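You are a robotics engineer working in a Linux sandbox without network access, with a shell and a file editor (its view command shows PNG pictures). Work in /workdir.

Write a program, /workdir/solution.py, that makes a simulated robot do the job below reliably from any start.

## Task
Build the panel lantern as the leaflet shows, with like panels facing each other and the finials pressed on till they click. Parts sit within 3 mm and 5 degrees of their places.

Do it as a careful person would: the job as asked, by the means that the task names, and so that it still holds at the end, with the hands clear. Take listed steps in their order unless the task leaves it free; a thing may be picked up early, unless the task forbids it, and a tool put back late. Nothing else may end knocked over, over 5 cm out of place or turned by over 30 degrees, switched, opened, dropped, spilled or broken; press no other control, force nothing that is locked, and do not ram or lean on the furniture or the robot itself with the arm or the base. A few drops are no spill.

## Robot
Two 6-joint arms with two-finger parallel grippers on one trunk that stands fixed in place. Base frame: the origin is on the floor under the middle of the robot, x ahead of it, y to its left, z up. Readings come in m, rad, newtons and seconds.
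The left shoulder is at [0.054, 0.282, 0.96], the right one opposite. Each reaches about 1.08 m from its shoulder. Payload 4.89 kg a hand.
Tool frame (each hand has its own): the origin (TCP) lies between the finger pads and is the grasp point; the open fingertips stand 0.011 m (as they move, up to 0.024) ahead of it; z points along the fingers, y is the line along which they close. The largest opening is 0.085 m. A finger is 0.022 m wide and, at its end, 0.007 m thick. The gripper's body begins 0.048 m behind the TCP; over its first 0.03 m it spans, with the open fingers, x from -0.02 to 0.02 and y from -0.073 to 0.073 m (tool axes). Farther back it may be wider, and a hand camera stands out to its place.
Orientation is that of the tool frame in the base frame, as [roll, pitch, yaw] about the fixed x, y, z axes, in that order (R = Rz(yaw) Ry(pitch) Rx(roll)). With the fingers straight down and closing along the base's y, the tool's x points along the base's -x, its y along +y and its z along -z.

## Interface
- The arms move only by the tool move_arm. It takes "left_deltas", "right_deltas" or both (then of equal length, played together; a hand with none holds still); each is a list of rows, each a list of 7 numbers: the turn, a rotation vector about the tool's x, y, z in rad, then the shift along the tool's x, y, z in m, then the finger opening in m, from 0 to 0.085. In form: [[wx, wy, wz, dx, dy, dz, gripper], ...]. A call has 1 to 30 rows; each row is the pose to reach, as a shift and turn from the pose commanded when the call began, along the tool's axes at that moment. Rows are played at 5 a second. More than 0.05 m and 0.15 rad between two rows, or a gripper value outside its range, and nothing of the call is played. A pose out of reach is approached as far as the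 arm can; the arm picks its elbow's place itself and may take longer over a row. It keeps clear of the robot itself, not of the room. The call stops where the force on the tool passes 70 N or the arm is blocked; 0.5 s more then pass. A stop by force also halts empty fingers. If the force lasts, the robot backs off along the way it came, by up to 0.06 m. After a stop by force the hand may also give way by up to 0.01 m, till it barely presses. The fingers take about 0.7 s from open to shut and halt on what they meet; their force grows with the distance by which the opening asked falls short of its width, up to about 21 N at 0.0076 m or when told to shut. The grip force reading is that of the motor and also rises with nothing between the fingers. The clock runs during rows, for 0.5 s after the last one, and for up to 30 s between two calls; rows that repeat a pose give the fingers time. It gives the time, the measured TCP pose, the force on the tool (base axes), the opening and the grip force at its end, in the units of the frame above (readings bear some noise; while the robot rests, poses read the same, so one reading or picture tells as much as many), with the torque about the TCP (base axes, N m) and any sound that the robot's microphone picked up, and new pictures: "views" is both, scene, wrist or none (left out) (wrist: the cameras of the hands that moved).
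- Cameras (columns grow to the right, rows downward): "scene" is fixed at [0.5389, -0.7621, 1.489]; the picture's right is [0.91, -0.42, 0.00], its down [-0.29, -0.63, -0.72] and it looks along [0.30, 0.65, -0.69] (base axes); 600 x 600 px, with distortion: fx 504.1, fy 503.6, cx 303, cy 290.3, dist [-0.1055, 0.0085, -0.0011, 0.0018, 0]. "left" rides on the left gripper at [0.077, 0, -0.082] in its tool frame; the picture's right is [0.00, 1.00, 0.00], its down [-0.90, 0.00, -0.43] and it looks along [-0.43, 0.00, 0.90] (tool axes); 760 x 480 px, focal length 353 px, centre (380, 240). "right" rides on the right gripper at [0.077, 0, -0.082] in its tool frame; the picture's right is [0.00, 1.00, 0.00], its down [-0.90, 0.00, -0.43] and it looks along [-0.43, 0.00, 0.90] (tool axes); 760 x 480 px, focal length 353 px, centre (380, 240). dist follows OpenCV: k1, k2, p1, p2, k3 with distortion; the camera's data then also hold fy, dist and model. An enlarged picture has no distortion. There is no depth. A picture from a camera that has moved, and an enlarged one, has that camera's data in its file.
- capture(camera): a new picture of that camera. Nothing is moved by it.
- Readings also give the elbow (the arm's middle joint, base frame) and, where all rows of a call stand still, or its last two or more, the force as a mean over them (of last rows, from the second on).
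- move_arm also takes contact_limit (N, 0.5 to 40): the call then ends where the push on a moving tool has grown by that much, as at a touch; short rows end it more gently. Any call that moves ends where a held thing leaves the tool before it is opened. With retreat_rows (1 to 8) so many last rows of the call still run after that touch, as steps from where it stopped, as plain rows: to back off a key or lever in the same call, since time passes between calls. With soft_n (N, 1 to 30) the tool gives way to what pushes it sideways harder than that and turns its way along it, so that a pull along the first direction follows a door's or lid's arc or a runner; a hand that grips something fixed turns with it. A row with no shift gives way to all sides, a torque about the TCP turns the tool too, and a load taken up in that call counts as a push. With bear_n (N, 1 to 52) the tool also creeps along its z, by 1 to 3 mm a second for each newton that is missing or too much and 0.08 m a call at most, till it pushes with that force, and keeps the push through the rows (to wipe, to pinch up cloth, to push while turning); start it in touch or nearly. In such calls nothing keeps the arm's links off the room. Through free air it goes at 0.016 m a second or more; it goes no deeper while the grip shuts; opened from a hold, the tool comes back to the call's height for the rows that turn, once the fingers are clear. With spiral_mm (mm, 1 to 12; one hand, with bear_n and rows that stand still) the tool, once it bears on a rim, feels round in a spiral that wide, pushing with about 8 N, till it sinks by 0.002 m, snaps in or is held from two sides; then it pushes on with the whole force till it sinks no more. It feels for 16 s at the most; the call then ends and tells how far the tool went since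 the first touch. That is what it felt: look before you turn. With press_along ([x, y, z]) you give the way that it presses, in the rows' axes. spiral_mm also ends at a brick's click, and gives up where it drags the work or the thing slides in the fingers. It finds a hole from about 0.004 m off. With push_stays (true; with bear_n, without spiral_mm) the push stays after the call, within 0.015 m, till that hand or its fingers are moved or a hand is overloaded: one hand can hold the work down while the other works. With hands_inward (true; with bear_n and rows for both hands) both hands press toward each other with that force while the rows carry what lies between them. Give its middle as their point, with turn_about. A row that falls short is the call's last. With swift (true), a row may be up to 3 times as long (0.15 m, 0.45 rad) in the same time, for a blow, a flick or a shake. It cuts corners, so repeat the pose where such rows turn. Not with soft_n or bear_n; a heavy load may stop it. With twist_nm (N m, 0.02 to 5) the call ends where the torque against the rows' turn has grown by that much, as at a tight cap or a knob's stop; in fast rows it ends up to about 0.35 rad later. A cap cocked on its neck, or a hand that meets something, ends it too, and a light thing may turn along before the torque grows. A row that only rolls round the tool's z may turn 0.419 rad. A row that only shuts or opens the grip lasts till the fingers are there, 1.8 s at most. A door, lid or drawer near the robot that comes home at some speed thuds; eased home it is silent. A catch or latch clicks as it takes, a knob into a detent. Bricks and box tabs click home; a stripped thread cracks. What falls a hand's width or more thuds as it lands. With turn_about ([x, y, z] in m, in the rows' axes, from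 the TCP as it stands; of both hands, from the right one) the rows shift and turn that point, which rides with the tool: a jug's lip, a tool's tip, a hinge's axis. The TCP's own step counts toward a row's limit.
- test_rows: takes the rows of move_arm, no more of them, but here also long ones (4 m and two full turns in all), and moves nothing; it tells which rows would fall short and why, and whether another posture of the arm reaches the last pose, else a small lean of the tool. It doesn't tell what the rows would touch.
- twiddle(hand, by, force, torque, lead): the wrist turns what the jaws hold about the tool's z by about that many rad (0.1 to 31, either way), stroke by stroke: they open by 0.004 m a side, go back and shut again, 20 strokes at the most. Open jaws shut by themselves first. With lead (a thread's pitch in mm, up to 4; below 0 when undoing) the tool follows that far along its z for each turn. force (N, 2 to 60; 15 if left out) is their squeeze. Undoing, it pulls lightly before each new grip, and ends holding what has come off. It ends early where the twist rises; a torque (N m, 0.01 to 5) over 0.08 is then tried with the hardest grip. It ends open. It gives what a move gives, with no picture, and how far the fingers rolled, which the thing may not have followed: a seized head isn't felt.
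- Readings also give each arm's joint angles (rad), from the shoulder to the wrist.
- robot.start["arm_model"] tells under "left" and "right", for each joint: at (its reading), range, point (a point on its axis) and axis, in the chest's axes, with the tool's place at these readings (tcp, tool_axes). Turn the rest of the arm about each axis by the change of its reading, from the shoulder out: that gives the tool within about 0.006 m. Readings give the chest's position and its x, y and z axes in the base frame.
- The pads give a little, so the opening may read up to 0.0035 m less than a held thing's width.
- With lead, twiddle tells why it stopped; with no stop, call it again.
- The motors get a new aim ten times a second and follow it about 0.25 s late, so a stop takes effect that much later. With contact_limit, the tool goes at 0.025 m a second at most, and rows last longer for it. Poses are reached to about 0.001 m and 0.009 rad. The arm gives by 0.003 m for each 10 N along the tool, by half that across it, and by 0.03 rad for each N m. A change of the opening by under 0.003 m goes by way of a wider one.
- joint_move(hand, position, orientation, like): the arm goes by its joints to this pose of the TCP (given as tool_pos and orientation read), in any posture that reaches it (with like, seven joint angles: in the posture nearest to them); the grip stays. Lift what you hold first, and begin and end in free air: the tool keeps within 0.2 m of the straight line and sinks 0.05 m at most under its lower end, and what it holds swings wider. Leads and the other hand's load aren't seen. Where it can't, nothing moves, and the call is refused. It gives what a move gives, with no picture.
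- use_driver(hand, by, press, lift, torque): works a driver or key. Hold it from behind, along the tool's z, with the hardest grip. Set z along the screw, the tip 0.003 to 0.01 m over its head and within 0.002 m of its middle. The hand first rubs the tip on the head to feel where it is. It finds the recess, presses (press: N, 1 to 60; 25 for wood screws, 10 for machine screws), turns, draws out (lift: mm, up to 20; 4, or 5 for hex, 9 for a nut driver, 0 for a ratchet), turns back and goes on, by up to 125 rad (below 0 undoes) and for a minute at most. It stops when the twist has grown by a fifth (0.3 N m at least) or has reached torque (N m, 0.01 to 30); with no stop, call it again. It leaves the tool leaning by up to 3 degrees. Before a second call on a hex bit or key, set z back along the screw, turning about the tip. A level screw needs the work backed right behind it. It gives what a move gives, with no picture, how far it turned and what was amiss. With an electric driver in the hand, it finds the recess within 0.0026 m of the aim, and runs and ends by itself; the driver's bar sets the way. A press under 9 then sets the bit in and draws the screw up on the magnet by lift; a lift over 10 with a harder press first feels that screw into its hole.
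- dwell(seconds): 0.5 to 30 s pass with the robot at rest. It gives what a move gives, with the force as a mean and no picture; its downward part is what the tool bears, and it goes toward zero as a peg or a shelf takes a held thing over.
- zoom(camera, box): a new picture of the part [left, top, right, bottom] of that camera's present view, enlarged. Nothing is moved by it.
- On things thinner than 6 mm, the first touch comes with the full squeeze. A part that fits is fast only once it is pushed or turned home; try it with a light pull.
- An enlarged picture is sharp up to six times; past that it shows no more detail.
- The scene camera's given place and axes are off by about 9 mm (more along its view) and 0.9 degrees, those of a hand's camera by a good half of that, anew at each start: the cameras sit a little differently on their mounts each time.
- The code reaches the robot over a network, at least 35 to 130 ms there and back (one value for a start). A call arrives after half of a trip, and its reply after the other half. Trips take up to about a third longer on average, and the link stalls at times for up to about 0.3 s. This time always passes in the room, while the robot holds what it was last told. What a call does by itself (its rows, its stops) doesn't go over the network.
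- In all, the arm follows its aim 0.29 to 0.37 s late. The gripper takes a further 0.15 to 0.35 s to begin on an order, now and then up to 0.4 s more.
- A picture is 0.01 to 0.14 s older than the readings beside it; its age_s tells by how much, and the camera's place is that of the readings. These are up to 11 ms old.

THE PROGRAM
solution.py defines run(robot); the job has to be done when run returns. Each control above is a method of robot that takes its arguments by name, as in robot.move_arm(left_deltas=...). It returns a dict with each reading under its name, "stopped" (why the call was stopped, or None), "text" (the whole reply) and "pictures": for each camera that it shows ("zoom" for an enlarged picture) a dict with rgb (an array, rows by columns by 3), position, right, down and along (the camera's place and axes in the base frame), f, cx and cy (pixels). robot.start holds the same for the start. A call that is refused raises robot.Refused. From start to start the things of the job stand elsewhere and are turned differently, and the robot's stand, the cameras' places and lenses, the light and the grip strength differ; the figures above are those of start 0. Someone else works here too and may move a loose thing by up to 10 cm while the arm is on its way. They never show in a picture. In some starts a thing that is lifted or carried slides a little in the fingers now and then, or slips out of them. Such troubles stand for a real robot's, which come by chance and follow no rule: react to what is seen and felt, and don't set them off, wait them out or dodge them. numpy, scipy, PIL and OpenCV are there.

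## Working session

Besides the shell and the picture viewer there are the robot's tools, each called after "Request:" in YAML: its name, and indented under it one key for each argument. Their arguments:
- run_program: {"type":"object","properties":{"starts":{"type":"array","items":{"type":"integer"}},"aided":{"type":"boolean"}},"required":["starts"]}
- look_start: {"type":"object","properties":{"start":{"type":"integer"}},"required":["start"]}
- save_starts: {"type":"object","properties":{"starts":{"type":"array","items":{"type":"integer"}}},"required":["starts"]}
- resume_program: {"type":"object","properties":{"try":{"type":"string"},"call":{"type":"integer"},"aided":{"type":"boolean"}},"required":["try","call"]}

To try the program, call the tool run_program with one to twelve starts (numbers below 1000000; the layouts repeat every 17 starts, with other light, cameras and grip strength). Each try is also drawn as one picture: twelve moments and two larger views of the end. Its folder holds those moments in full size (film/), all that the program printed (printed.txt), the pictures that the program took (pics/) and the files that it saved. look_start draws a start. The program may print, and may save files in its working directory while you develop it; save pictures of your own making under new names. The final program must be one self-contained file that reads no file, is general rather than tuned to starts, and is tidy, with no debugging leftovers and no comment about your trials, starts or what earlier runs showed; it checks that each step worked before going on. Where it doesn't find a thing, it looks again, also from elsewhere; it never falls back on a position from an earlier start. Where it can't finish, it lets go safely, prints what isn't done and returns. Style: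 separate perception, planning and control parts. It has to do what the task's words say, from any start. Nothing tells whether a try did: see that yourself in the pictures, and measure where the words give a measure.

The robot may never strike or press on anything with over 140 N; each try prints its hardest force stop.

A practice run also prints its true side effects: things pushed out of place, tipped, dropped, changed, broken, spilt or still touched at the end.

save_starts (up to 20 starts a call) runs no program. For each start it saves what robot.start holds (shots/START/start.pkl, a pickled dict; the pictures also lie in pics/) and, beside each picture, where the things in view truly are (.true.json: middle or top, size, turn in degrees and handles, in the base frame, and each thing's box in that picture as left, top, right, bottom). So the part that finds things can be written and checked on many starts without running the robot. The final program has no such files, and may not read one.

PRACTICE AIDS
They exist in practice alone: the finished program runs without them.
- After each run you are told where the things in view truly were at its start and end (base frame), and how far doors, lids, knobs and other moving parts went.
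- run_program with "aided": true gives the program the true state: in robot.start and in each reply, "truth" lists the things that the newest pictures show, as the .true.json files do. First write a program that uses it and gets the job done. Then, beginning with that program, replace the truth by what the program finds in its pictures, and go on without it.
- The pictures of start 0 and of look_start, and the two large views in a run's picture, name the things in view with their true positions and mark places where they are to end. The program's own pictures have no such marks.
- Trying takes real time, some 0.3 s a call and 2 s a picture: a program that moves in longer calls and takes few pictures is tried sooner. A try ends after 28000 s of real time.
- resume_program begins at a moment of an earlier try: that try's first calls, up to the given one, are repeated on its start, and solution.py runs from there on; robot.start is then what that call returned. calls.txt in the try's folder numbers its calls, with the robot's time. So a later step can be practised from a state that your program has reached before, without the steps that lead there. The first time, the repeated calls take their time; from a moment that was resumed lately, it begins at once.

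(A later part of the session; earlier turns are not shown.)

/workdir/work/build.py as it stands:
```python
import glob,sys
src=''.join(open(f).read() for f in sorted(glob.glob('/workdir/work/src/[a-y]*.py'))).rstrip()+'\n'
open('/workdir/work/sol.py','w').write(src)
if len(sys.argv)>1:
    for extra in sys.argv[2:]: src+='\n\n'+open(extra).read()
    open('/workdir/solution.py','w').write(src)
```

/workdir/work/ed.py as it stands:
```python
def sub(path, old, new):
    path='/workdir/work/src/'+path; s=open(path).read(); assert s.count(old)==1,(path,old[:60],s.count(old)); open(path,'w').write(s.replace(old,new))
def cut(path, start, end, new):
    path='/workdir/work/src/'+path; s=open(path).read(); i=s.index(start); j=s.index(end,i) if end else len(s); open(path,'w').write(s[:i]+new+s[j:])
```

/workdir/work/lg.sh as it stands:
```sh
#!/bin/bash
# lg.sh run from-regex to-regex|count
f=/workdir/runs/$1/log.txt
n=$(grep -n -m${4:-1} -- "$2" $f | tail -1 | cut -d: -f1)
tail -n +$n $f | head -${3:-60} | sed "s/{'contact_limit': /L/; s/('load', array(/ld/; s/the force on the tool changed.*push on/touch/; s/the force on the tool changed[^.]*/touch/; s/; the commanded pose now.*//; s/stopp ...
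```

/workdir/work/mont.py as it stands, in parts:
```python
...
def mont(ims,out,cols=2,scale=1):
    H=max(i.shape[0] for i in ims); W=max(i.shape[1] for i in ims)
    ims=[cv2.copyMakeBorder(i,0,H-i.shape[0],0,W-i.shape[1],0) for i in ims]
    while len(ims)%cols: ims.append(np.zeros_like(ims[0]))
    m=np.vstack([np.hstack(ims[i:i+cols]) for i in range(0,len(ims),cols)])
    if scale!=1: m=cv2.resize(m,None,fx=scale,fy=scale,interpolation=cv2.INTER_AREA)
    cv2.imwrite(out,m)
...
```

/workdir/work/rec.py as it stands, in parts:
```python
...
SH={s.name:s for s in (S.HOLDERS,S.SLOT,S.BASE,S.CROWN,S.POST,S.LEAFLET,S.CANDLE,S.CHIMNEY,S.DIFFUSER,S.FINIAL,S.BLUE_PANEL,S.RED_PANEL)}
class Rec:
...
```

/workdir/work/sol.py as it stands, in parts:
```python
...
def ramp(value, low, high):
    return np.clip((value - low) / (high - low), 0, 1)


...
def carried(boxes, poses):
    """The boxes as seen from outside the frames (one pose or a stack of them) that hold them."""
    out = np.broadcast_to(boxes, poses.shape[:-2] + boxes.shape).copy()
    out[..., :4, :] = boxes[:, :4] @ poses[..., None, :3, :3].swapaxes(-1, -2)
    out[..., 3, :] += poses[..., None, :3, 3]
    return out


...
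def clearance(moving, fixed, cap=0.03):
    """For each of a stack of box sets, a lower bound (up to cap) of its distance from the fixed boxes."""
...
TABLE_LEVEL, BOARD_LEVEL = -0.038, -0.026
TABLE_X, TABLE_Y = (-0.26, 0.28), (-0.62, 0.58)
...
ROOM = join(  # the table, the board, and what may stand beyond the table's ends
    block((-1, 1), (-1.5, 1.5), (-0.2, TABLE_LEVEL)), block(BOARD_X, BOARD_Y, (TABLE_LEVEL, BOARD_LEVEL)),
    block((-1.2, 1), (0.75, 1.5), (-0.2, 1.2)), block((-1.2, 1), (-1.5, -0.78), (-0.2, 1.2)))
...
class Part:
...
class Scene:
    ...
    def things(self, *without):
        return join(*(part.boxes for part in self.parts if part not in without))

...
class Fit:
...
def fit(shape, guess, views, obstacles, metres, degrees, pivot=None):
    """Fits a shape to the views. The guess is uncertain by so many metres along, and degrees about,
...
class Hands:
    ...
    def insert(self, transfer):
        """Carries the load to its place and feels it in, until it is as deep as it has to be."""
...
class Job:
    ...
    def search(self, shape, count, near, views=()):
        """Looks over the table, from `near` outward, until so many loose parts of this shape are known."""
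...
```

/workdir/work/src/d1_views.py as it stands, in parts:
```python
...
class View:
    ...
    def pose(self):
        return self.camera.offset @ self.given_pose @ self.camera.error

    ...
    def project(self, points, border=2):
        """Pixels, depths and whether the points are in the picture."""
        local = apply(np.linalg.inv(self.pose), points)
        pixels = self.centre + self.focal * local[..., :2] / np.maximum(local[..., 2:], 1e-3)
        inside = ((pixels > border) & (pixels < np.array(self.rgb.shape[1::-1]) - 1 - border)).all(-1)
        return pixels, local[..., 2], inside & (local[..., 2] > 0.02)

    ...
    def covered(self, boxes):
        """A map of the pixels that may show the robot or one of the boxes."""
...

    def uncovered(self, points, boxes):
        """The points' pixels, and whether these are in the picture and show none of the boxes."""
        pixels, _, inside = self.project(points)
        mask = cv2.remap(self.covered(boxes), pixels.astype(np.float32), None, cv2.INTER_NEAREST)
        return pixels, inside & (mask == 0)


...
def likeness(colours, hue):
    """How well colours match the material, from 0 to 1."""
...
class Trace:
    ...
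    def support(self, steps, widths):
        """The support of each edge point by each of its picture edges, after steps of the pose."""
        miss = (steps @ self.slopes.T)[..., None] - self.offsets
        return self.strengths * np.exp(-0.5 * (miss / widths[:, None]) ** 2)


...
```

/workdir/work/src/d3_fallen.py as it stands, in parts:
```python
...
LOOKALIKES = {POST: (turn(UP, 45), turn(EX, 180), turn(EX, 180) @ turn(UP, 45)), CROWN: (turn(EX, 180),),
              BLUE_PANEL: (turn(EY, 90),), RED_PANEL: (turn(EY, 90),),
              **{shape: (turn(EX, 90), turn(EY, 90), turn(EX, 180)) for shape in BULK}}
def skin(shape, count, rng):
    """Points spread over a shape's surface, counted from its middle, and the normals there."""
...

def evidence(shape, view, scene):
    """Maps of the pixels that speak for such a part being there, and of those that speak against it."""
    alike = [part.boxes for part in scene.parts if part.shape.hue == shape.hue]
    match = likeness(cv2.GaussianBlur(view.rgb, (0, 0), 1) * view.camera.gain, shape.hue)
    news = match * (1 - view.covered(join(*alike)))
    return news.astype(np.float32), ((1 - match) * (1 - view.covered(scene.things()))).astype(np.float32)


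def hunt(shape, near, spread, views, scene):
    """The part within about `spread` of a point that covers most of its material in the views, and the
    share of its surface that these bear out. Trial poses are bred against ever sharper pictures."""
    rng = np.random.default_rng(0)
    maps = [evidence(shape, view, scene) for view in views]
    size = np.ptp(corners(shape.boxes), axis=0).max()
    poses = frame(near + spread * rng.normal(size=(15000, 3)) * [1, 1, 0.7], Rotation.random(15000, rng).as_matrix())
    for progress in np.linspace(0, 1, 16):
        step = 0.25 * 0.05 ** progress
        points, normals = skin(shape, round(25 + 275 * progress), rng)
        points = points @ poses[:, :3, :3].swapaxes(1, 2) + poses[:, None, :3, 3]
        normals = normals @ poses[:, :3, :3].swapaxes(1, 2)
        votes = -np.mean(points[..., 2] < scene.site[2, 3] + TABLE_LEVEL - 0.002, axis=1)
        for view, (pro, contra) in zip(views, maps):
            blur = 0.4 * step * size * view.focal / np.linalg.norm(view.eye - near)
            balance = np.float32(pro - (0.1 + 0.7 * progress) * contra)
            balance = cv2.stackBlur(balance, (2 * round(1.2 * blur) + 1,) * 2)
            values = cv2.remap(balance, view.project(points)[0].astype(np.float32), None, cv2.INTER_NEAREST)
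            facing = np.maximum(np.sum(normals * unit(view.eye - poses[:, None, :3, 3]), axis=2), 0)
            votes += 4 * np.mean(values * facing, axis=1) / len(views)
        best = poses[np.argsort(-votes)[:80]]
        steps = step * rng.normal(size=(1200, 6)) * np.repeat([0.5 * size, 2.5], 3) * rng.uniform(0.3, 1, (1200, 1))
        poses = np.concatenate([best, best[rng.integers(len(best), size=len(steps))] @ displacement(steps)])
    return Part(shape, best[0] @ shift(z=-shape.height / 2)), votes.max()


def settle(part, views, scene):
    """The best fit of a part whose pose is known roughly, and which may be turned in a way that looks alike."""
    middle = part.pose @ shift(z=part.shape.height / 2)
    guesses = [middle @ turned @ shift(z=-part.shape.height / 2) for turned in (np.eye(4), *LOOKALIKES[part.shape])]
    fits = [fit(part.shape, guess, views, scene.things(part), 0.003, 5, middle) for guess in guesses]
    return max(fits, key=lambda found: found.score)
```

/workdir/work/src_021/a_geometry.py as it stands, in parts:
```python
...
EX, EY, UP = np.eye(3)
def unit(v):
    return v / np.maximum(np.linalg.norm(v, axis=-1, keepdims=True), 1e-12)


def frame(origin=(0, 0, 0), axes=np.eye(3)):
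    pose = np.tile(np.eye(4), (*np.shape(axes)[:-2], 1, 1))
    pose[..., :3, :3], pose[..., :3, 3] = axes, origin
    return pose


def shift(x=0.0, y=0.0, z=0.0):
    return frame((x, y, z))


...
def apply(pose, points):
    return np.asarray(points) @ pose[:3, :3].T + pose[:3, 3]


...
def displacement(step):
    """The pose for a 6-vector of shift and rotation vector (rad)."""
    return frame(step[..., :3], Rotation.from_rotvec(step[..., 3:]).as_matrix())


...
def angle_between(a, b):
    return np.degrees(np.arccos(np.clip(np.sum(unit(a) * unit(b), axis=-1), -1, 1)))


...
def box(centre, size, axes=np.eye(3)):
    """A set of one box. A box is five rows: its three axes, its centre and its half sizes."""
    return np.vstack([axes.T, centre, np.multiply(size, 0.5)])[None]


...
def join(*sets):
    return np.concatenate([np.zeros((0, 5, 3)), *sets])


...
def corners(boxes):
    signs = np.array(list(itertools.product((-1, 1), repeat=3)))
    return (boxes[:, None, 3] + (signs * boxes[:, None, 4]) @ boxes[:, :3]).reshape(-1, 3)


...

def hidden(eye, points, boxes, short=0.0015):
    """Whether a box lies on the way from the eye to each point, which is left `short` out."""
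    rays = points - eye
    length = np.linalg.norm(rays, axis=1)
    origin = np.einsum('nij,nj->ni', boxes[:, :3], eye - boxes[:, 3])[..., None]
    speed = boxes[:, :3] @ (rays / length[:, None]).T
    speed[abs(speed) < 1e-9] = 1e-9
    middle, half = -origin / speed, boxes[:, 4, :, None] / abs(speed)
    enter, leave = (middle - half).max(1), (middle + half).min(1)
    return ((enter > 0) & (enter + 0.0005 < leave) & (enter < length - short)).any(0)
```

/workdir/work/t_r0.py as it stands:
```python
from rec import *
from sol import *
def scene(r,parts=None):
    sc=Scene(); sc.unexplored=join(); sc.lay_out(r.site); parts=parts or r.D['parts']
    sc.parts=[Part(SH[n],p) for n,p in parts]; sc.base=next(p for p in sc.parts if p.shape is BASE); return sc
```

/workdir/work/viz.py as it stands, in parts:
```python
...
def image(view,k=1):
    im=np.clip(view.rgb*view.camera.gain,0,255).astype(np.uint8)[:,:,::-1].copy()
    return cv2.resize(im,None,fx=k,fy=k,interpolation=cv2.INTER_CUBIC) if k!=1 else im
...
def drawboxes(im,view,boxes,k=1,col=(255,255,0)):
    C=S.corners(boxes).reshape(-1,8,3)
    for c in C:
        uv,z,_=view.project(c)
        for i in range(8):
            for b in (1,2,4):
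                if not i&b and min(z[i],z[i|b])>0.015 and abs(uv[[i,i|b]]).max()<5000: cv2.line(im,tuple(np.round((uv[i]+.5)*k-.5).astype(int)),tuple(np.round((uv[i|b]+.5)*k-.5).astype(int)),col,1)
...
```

View /workdir/runs/024_start1/film.png

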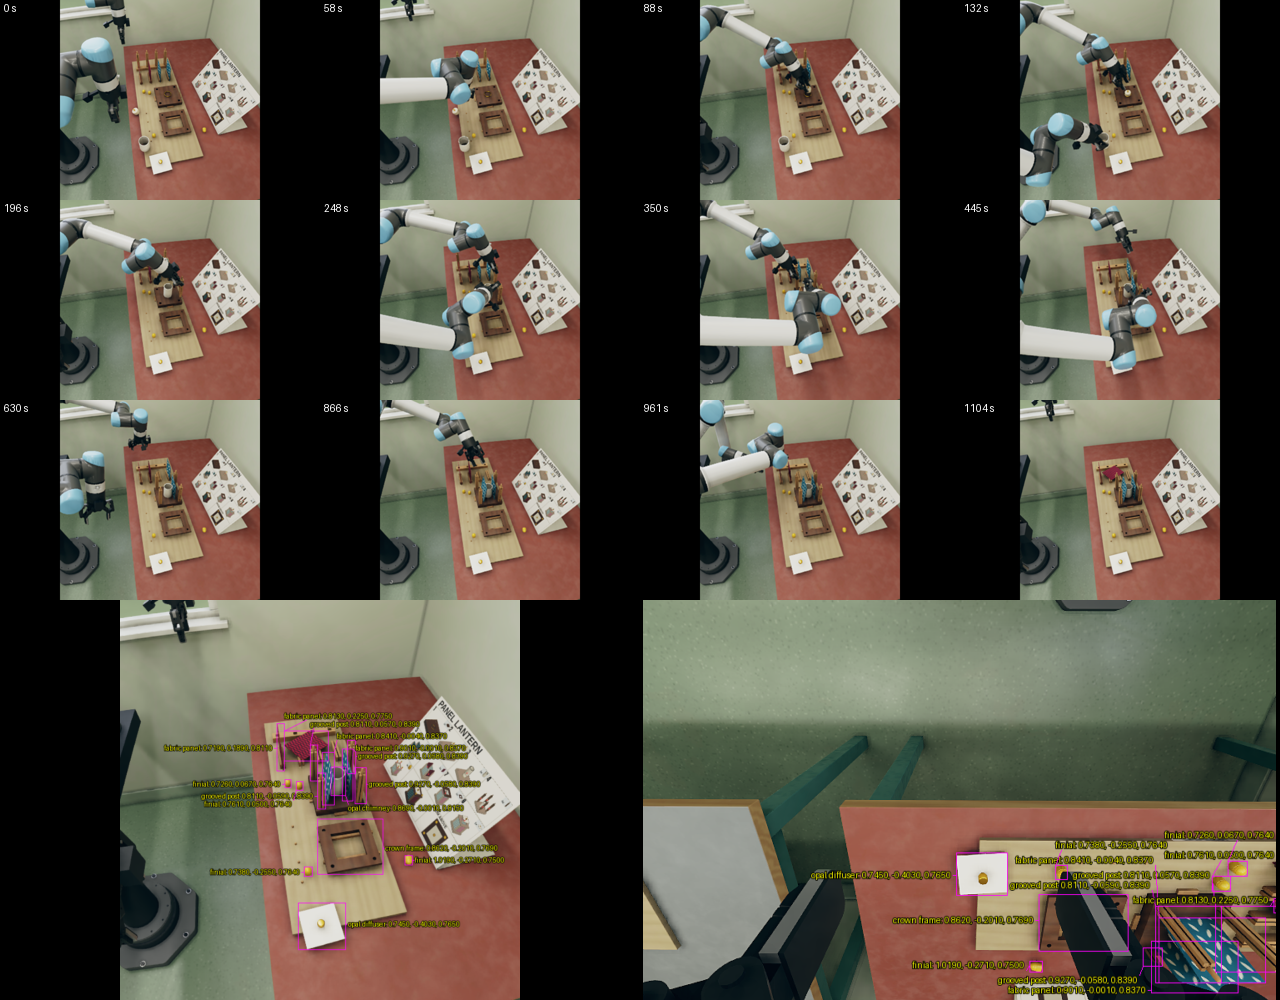

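```bash
cd /workdir/work; python3 - <<'E'
from ed import *
cut('a_geometry.py',"def hidden(",None,'''def first_hits(eye, rays, boxes):
    """How far each unit ray goes from the eye till it meets a box."""
    origin = np.einsum('nij,nj->ni', boxes[:, :3], eye - boxes[:, 3])[..., None]
    speed = boxes[:, :3] @ rays.T
    speed[abs(speed) < 1e-9] = 1e-9
    middle, half = -origin / speed, boxes[:, 4, :, None] / abs(speed)
    enter, leave = (middle - half).max(1), (middle + half).min(1)
    return np.where((enter > 0) & (enter + 0.0005 < leave), enter, np.inf).min(0, initial=np.inf)


def hidden(eye, points, boxes):
    return first_hits(eye, unit(points - eye), boxes) < np.linalg.norm(points - eye, axis=1) - 0.0015


''')
sub('d1_views.py',"    def uncovered(self",'''    def ranges(self, boxes, cell=4):
        """A map of how far the view is free of the robot and the boxes."""
        height, width = self.rgb.shape[:2]
        pixels = np.stack(np.meshgrid(np.arange(0, width, cell), np.arange(0, height, cell)), -1) + (cell - 1) / 2
        rays = unit(np.insert(pixels - self.centre, 2, self.focal, axis=2)) @ self.pose[:3, :3].T
        eye, boxes = self.eye, join(boxes, self.robot_boxes)
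        coarse = np.float32([np.minimum(first_hits(eye, row, boxes), 2) for row in rays])
        return cv2.resize(coarse, (width, height), interpolation=cv2.INTER_NEAREST)

    def uncovered(self''')
cut('d3_fallen.py',"def evidence(","def settle(",'''def evidence(shape, view, scene):
    """Maps of the pixels that speak for such a part being there, of those that speak against it, and of
    how far from the camera it could be seen."""
    alike = [part.boxes for part in scene.parts if part.shape.hue == shape.hue]
    match = likeness(cv2.GaussianBlur(view.rgb, (0, 0), 1) * view.camera.gain, shape.hue)
    return match * (1 - view.covered(join(*alike))), 1 - match, view.ranges(scene.things())


def hunt(shape, near, spread, views, scene):
    """The part within about `spread` of a point that covers most of its material in the views, and the
    share of its surface that these bear out. Trial poses are bred against ever sharper pictures."""
    rng = np.random.default_rng(0)
    maps = [evidence(shape, view, scene) for view in views]
    size = np.ptp(corners(shape.boxes), axis=0).max()
    poses = frame(near + spread * rng.normal(size=(15000, 3)) * [1, 1, 0.7], Rotation.random(15000, rng).as_matrix())
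    for progress in np.linspace(0, 1, 16):
        step = 0.25 * 0.05 ** progress
        points, normals = skin(shape, round(25 + 275 * progress), rng)
        points = points @ poses[:, :3, :3].swapaxes(1, 2) + poses[:, None, :3, 3]
        normals = normals @ poses[:, :3, :3].swapaxes(1, 2)
        x, y, z = np.moveaxis(apply(np.linalg.inv(scene.site), points), -1, 0)
        votes = -np.mean((z < TABLE_LEVEL - 0.002) | (x < TABLE_X[0] - 0.06) | (abs(y) > TABLE_Y[1] + 0.06), axis=1)
        for view, (pro, contra, ranges) in zip(views, maps):
            blur = round(0.5 * step * size * view.focal / np.linalg.norm(view.eye - near))
            balance = cv2.stackBlur(np.float32(pro - (0.3 + 0.6 * progress) * contra), (2 * blur + 1,) * 2)
            pixels, sights = np.float32(view.project(points)[0]), view.eye - points
            value, free = (cv2.remap(each, pixels, None, cv2.INTER_NEAREST) for each in (balance, ranges))
            distance = np.linalg.norm(sights, axis=2)
            facing = np.maximum(np.sum(normals * sights, axis=2) / distance, 0)
            votes += 4 * np.mean(value * facing * (distance < free + 0.002), axis=1) / len(views)
        best = poses[np.argsort(-votes)[:80]]
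        steps = step * rng.normal(size=(1200, 6)) * np.repeat([0.5 * size, 2.5], 3) * rng.uniform(0.3, 1, (1200, 1))
        poses = np.concatenate([best, best[rng.integers(len(best), size=len(steps))] @ displacement(steps)])
    return Part(shape, best[0] @ shift(z=-shape.height / 2)), votes.max()


''')
E
cat > t_hunt.py <<'E'
from t_r0 import *
import time,sys
def test(r,k,show=False):
    h=r.D['hunts'][k]; shape=SH[h['shape']]; sc=scene(r,h['parts']); ids=h['views']; V=[r.view(i) for i in ids]
    t0=time.time(); p,v=hunt(shape,h['near'],h['spread'],V,sc); t1=time.time(); f=settle(p,V,sc); q=Part(shape,f.pose)
    T=[t for i in ids for t in r.D['truth'][i] if shape.name.split()[-1] in t['name']] or [dict(centre=np.zeros(3),tilt=-1)]; t=min(T,key=lambda t:np.linalg.norm(t['centre']-q.middle))
    print(r.name,k,shape.name,len(V),'vote %.2f'%v,((t['centre']-p.middle)*1000).round(),'t%.0f'%angle_between(p.pose[:3,2],UP),'| fit %.2f'%f.score,(t['centre']-q.middle)*1000,'t%.0f'%angle_between(q.pose[:3,2],UP),'true',t['tilt'],'%.1fs %.1fs'%(t1-t0,time.time()-t1),flush=True)
    ims=[]
    for w in V if show else []:
        im=viz.image(w); viz.drawboxes(im,w,p.boxes,col=(255,0,255)); viz.support(im,w,shape,f.pose,sc.things()); ims.append(cv2.resize(im,None,fx=.5,fy=.5,interpolation=cv2.INTER_AREA))
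    return ims
if __name__=='__main__':
    r=Rec(sys.argv[1]); ks=[int(a.strip('+')) for a in sys.argv[2:]] or range(len(r.D['hunts'])); ims=[]
    for k in ks: ims+=test(r,k,'%d+'%k in sys.argv)
    if ims: mont(ims,'m.png',5)
E
python3 build.py; grep "hunt 3[2-9]" ../runs/024_start1/log.txt | cut -c1-150;  python3 t_hunt.py 024_start1 0 1+ 2 3 4 6 8 9 11 14 16 17+ 32 33+
```

```text
1038.0     hunt 32 red panel@[-56. 227.  -8.] t89 [136, 137] vote 1.67 TRUE-fit [-0.1 -2.5  6.2] t90
1055.6     hunt 33 red panel@[-55. 226.  -6.] t88 [136, 137, 138, 139, 140] vote 1.45 TRUE-fit [-1.7 -1.1  4.2] t90
024_start1 0 blue panel 2 vote 0.50 [-52.  -3.  42.] t114 | fit 0.23 [-55.1  -3.9  38.7] t118 true 0 2.9s 0.1s
024_start1 1 blue panel 5 vote 0.22 [-3.  1. 15.] t79 | fit 0.34 [-0.8 -0.7  8.8] t7 true 0 5.4s 0.5s
024_start1 2 blue panel 2 vote 0.30 [10. 16.  8.] t76 | fit 0.36 [ 8.9 14.2  8.5] t85 true 0 3.1s 0.2s
024_start1 3 blue panel 5 vote 0.28 [-1. -3.  3.] t3 | fit 0.66 [-0.4  0.2  0.5] t0 true 0 5.8s 0.7s
024_start1 4 blue panel 2 vote 0.23 [-31.  -9.  45.] t74 | fit 0.24 [-30.2  -8.5  44.6] t71 true 0 2.5s 0.1s
024_start1 6 blue panel 2 vote 0.04 [148.  35. -22.] t40 | fit 0.12 [148.   35.3 -20.1] t44 true 1 2.8s 0.2s
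024_start1 8 blue panel 2 vote 0.30 [-36. -23.  15.] t141 | fit 0.46 [-35.5 -26.4  13. ] t139 true 0 2.7s 0.1s
024_start1 9 blue panel 5 vote 0.31 [-0. -3.  0.] t1 | fit 0.68 [-0.2 -0.4  0.3] t0 true 0 6.7s 0.6s
024_start1 11 blue panel 2 vote 0.39 [-151.  620.   23.] t89 | fit 0.41 [-154.3  618.7   24.1] t89 true 0 3.7s 0.2s
024_start1 14 blue panel 2 vote 0.26 [158. 599.  48.] t90 | fit 0.47 [155.3 597.1  49.2] t89 true 0 3.4s 0.2s
024_start1 16 blue panel 2 vote 1.03 [-15.  -0. -11.] t145 | fit 0.34 [-20.1  -2.9 -15. ] t139 true 7 3.3s 0.2s
024_start1 17 blue panel 5 vote 0.49 [-23.  -1. -12.] t137 | fit 0.31 [-26.1  -2.8 -11.2] t145 true 7 7.2s 0.6s
024_start1 32 red panel 2 vote 1.45 [-1.  0.  2.] t91 | fit 0.68 [-0.4 -1.6  1.4] t90 true 90 3.6s 0.3s
024_start1 33 red panel 5 vote 1.38 [-0. -0.  1.] t90 | fit 0.68 [-0.5 -0.9  0.8] t90 true 90 7.5s 0.6s
```

View /workdir/work/m.png

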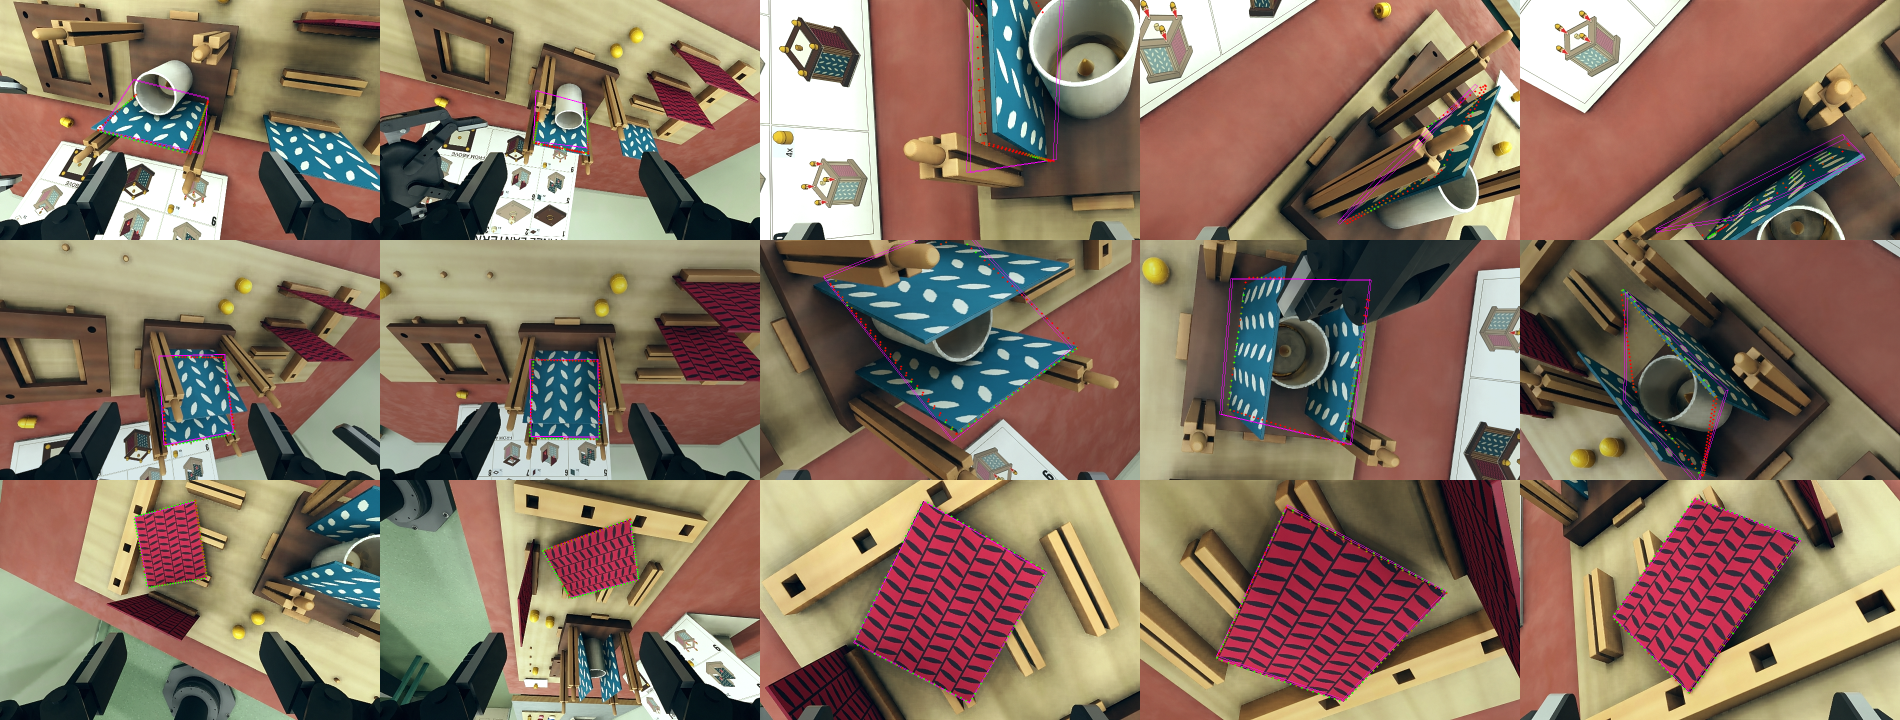

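```bash
cd /workdir/work; python3 - <<'E'
from ed import *
cut('d3_fallen.py',"def hunt(",None,'''def hunt(shape, near, spread, views, scene):
    """The part within about `spread` of a point that rests on something and covers most of its material
    in the views, and its vote. Trial poses are bred against ever sharper pictures."""
    rng = np.random.default_rng(0)
    maps = [evidence(shape, view, scene) for view in views]
    solid = join(scene.things(), carried(ROOM[:2], scene.site))
    size, lowered = np.ptp(corners(shape.boxes), axis=0).max(), shift(z=-shape.height / 2)
    poses = frame(near + spread * rng.normal(size=(15000, 3)) * [1, 1, 0.7], Rotation.random(15000, rng).as_matrix())
    for progress in np.linspace(0, 1, 16):
        step = 0.25 * 0.05 ** progress
        points, normals = skin(shape, round(25 + 275 * progress), rng)
        points = points @ poses[:, :3, :3].swapaxes(1, 2) + poses[:, None, :3, 3]
        normals = normals @ poses[:, :3, :3].swapaxes(1, 2)
        gaps = clearance(carried(shape.boxes, poses @ lowered), solid)
        votes = -0.25 * ramp(abs(gaps) - 0.3 * step * size, 0.002, 0.022)
        for view, (pro, contra, ranges) in zip(views, maps):
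            usual = np.linalg.norm(view.eye - near)
            blur = 2 * round(0.5 * step * size * view.focal / usual) + 1
            balance = cv2.stackBlur(np.float32(pro - (0.3 + 0.5 * progress) * contra), (blur, blur))
            pixels, sights = np.float32(view.project(points)[0]), view.eye - points
            value, free = (cv2.remap(each, pixels, None, cv2.INTER_NEAREST) for each in (balance, ranges))
            distance = np.maximum(np.linalg.norm(sights, axis=2), 0.08)
            areas = np.maximum(np.sum(normals * sights, axis=2), 0) * usual ** 2 / distance ** 3
            votes += 4 * np.mean(value * areas * (distance < free + 0.002), axis=1) / len(views)
        best = poses[np.argsort(-votes)[:round(200 - 160 * progress)]]
        steps = step * rng.normal(size=(1200, 6)) * np.repeat([0.5 * size, 2.5], 3) * rng.uniform(0.3, 1, (1200, 1))
        poses = np.concatenate([best, best[rng.integers(len(best), size=len(steps))] @ displacement(steps)])
    return Part(shape, best[0] @ lowered), votes.max()


def settle(part, views, scene):
    """The best fit of a part whose pose is known roughly, and which may be turned in a way that looks alike."""
    shape, known, raised = part.shape, scene.things(part), shift(z=part.shape.height / 2)
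    fits = []
    for turned in (np.eye(4), *LOOKALIKES[shape]):
        found = Fit(part.pose @ raised @ turned @ np.linalg.inv(raised))
        for metres, degrees in ((0.005, 6), (0.002, 2)):
            found = fit(shape, found.pose, views, known, metres, degrees, found.pose @ raised)
        fits.append(found)
    return max(fits, key=lambda found: found.score)


''')
E
python3 build.py;  python3 t_hunt.py 024_start1 0 1 2 3 4 5 6 8 9 11 14 32 33
```

```text
024_start1 0 blue panel 2 vote 0.69 [-5. -0.  3.] t3 | fit 0.66 [-0.2 -0.2  0. ] t0 true 0 7.1s 0.6s
024_start1 1 blue panel 5 vote 0.43 [-2. -1.  1.] t1 | fit 0.66 [-0.3 -0.1  0.5] t0 true 0 11.9s 1.0s
024_start1 2 blue panel 2 vote 0.40 [ 4. -4. -4.] t178 | fit 0.63 [-0.2 -0.   0.7] t180 true 0 4.9s 0.4s
024_start1 3 blue panel 5 vote 0.39 [-2. -1.  1.] t1 | fit 0.66 [-0.4  0.2  0.5] t0 true 0 12.3s 1.2s
024_start1 4 blue panel 2 vote 0.54 [ 2. -6. -7.] t93 | fit 0.57 [ 3.8 -0.7 -5.1] t1 true 0 6.6s 0.6s
024_start1 5 blue panel 5 vote 0.28 [-0. -7.  2.] t97 | fit 0.65 [-0.4 -0.7  0.5] t0 true 0 11.3s 1.0s
024_start1 6 blue panel 2 vote 0.23 [202.  74.   3.] t154 | fit 0.35 [193.8  69.6   9.6] t150 true 1 4.0s 0.3s
024_start1 8 blue panel 2 vote 0.19 [ -4.  -4. -26.] t12 | fit 0.64 [ -5.1  -7.5 -23.9] t90 true 0 6.1s 0.2s
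024_start1 9 blue panel 5 vote 0.39 [-0. -2. -2.] t2 | fit 0.68 [-0.2 -0.4  0.3] t0 true 0 11.6s 1.1s
024_start1 11 blue panel 2 vote 0.22 [-139.  632.   33.] t73 | fit 0.36 [-145.7  629.4   35.5] t149 true 0 3.7s 0.3s
024_start1 14 blue panel 2 vote 0.11 [430. 295.  23.] t148 | fit 0.16 [427.6 295.6  26.3] t56 true 0 3.7s 0.4s
024_start1 32 red panel 2 vote 1.46 [-0. -1.  1.] t90 | fit 0.69 [-0.4 -1.6  1.4] t90 true 90 4.8s 0.6s
024_start1 33 red panel 5 vote 1.43 [-1. -1.  2.] t90 | fit 0.68 [-0.5 -0.9  0.8] t90 true 90 9.3s 1.3s
```

```bash
cd /workdir/work; W=200 ./lg.sh 024_start1 "> carry_out red" 14; python3 - <<'E'
import re,glob,numpy as np
S=[]
for f in glob.glob('/workdir/runs/02[01]_*/log.txt'):
    L=open(f).read().split('\n'); inm=False; cur=[]
    for l in L:
        if '> measure' in l: inm=True; cur=[]; continue
        m=re.search(r' fit \d+ (post|base|crown) \[.*?\] (\d\.\d+)/(\d+)',l)
        if inm and m: cur.append((m.group(1),float(m.group(2)),int(m.group(3))))
        elif inm and ' view ' not in l and ' fit ' not in l: inm=False
        if inm and re.search(r' fit \d+ (\w+ panel|finial)',l) and cur:
            for a,b in zip(cur[::2],cur[1::2]): S.append((a[0],max(a[1],b[1]),a[2],f.split('/')[3],l.split()[0]))
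            cur=[]
P=[s for s in S if s[0]=='post']; print(len(P),np.percentile([s[1] for s in P],[1,5,50])); print(sorted(P,key=lambda s:s[1])[:14])
E
```

```text
 926.2 > carry_out red panel@[-150. 190. 33.] t0 right t15 c0.7 (0, 0)
 926.2 > pick red panel@[-150. 190. 33.] t0 right t15 c0.7 (0, 0)
 931.5 #353 r 1 rows [68.4 -647.5 63.5] e [-0.2 -0.1 -0.2] 0.27 F [0.2 -0.8 0.6] w20.0 sl124 
 939.7 #355 r 30 rows [-148.3 180.2 129.4] e [1.3 1.9 -1.1] 0.07 F [-0.4 -0.5 -1. ] w20.0 sl56 
 939.7 view 128 r f491 eye [-152.1 82.6 184.9]
 939.7 fit 244 red panel [128] 0.71/141 mid [-151.6 190.1 33.5] d0 [-0.9 0.1 0. ] dR [-0. -1.1 -0.1] tilt1.1 TRUE-fit [0.2 -0.4 1.4] t1
 939.7 fit 245 red panel [128] 0.71/141 mid [-151.6 190.2 33.4] d0 [-0.9 0.2 -0.1] dR [-0. -1.1 -0.1] tilt1.2 TRUE-fit [0.2 -0.5 1.5] t1
 943.7 #357 r 14 rows [-152.9 186.2 71.4] e [-0.6 -0. 0.4] 0.33 F [0.6 -0.6 -0.7] w20.0 sl69 L4} 
 945.2 #358 r 1 rows [-152.6 186.2 71.4] e [-0. -0. 0.3] 0.32 F [2.2 0.4 0.8] w2.4 sl71 
 945.2 INJECTED drop of red panel
 951.6 #359 r 12 rows [-152.5 185.9 115.1] e [0.1 -0.3 -4. ] 0.33 F [0.9 0.4 0. ] w2.5 sl61 L10} ld[-150.8, 189. , 17.7])) the held thing left the tool; the commanded pose is now the measured one
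 951.6 ! pick Mishap('the red panel does not come free')
 951.6 > put_back red panel@[-152. 189. 77.] t1 right t15 c0.7 (0, 0)
 951.6 > insert red panel@[-152. 189. 77.] t1 right t15 c0.7 (0, 0)
238 [0.3733 0.66   0.76  ]
[('post', 0.22, 99, '020_start8', '467.2'), ('post', 0.24, 186, '021_start28', '451.3'), ('post', 0.34, 175, '021_start28', '466.3'), ('post', 0.43, 144, '021_start28', '512.9'), ('post', 0.5, 127, '021_start28', '512.9'), ('post', 0.54, 273, '020_start8', '467.2'), ('post', 0.6, 54, '020_start12', '1163.3'), ('post', 0.64, 132, '020_start0', '387.6'), ('post', 0.65, 200, '020_start0', '474.3'), ('post', 0.65, 194, '021_start31', '430.0'), ('post', 0.66, 136, '020_start12', '478.9'), ('post', 0.66, 188, '021_start22', '539.6'), ('post', 0.66, 186, '021_start24', '571.9'), ('post', 0.67, 182, '021_start25', '568.6')]
```

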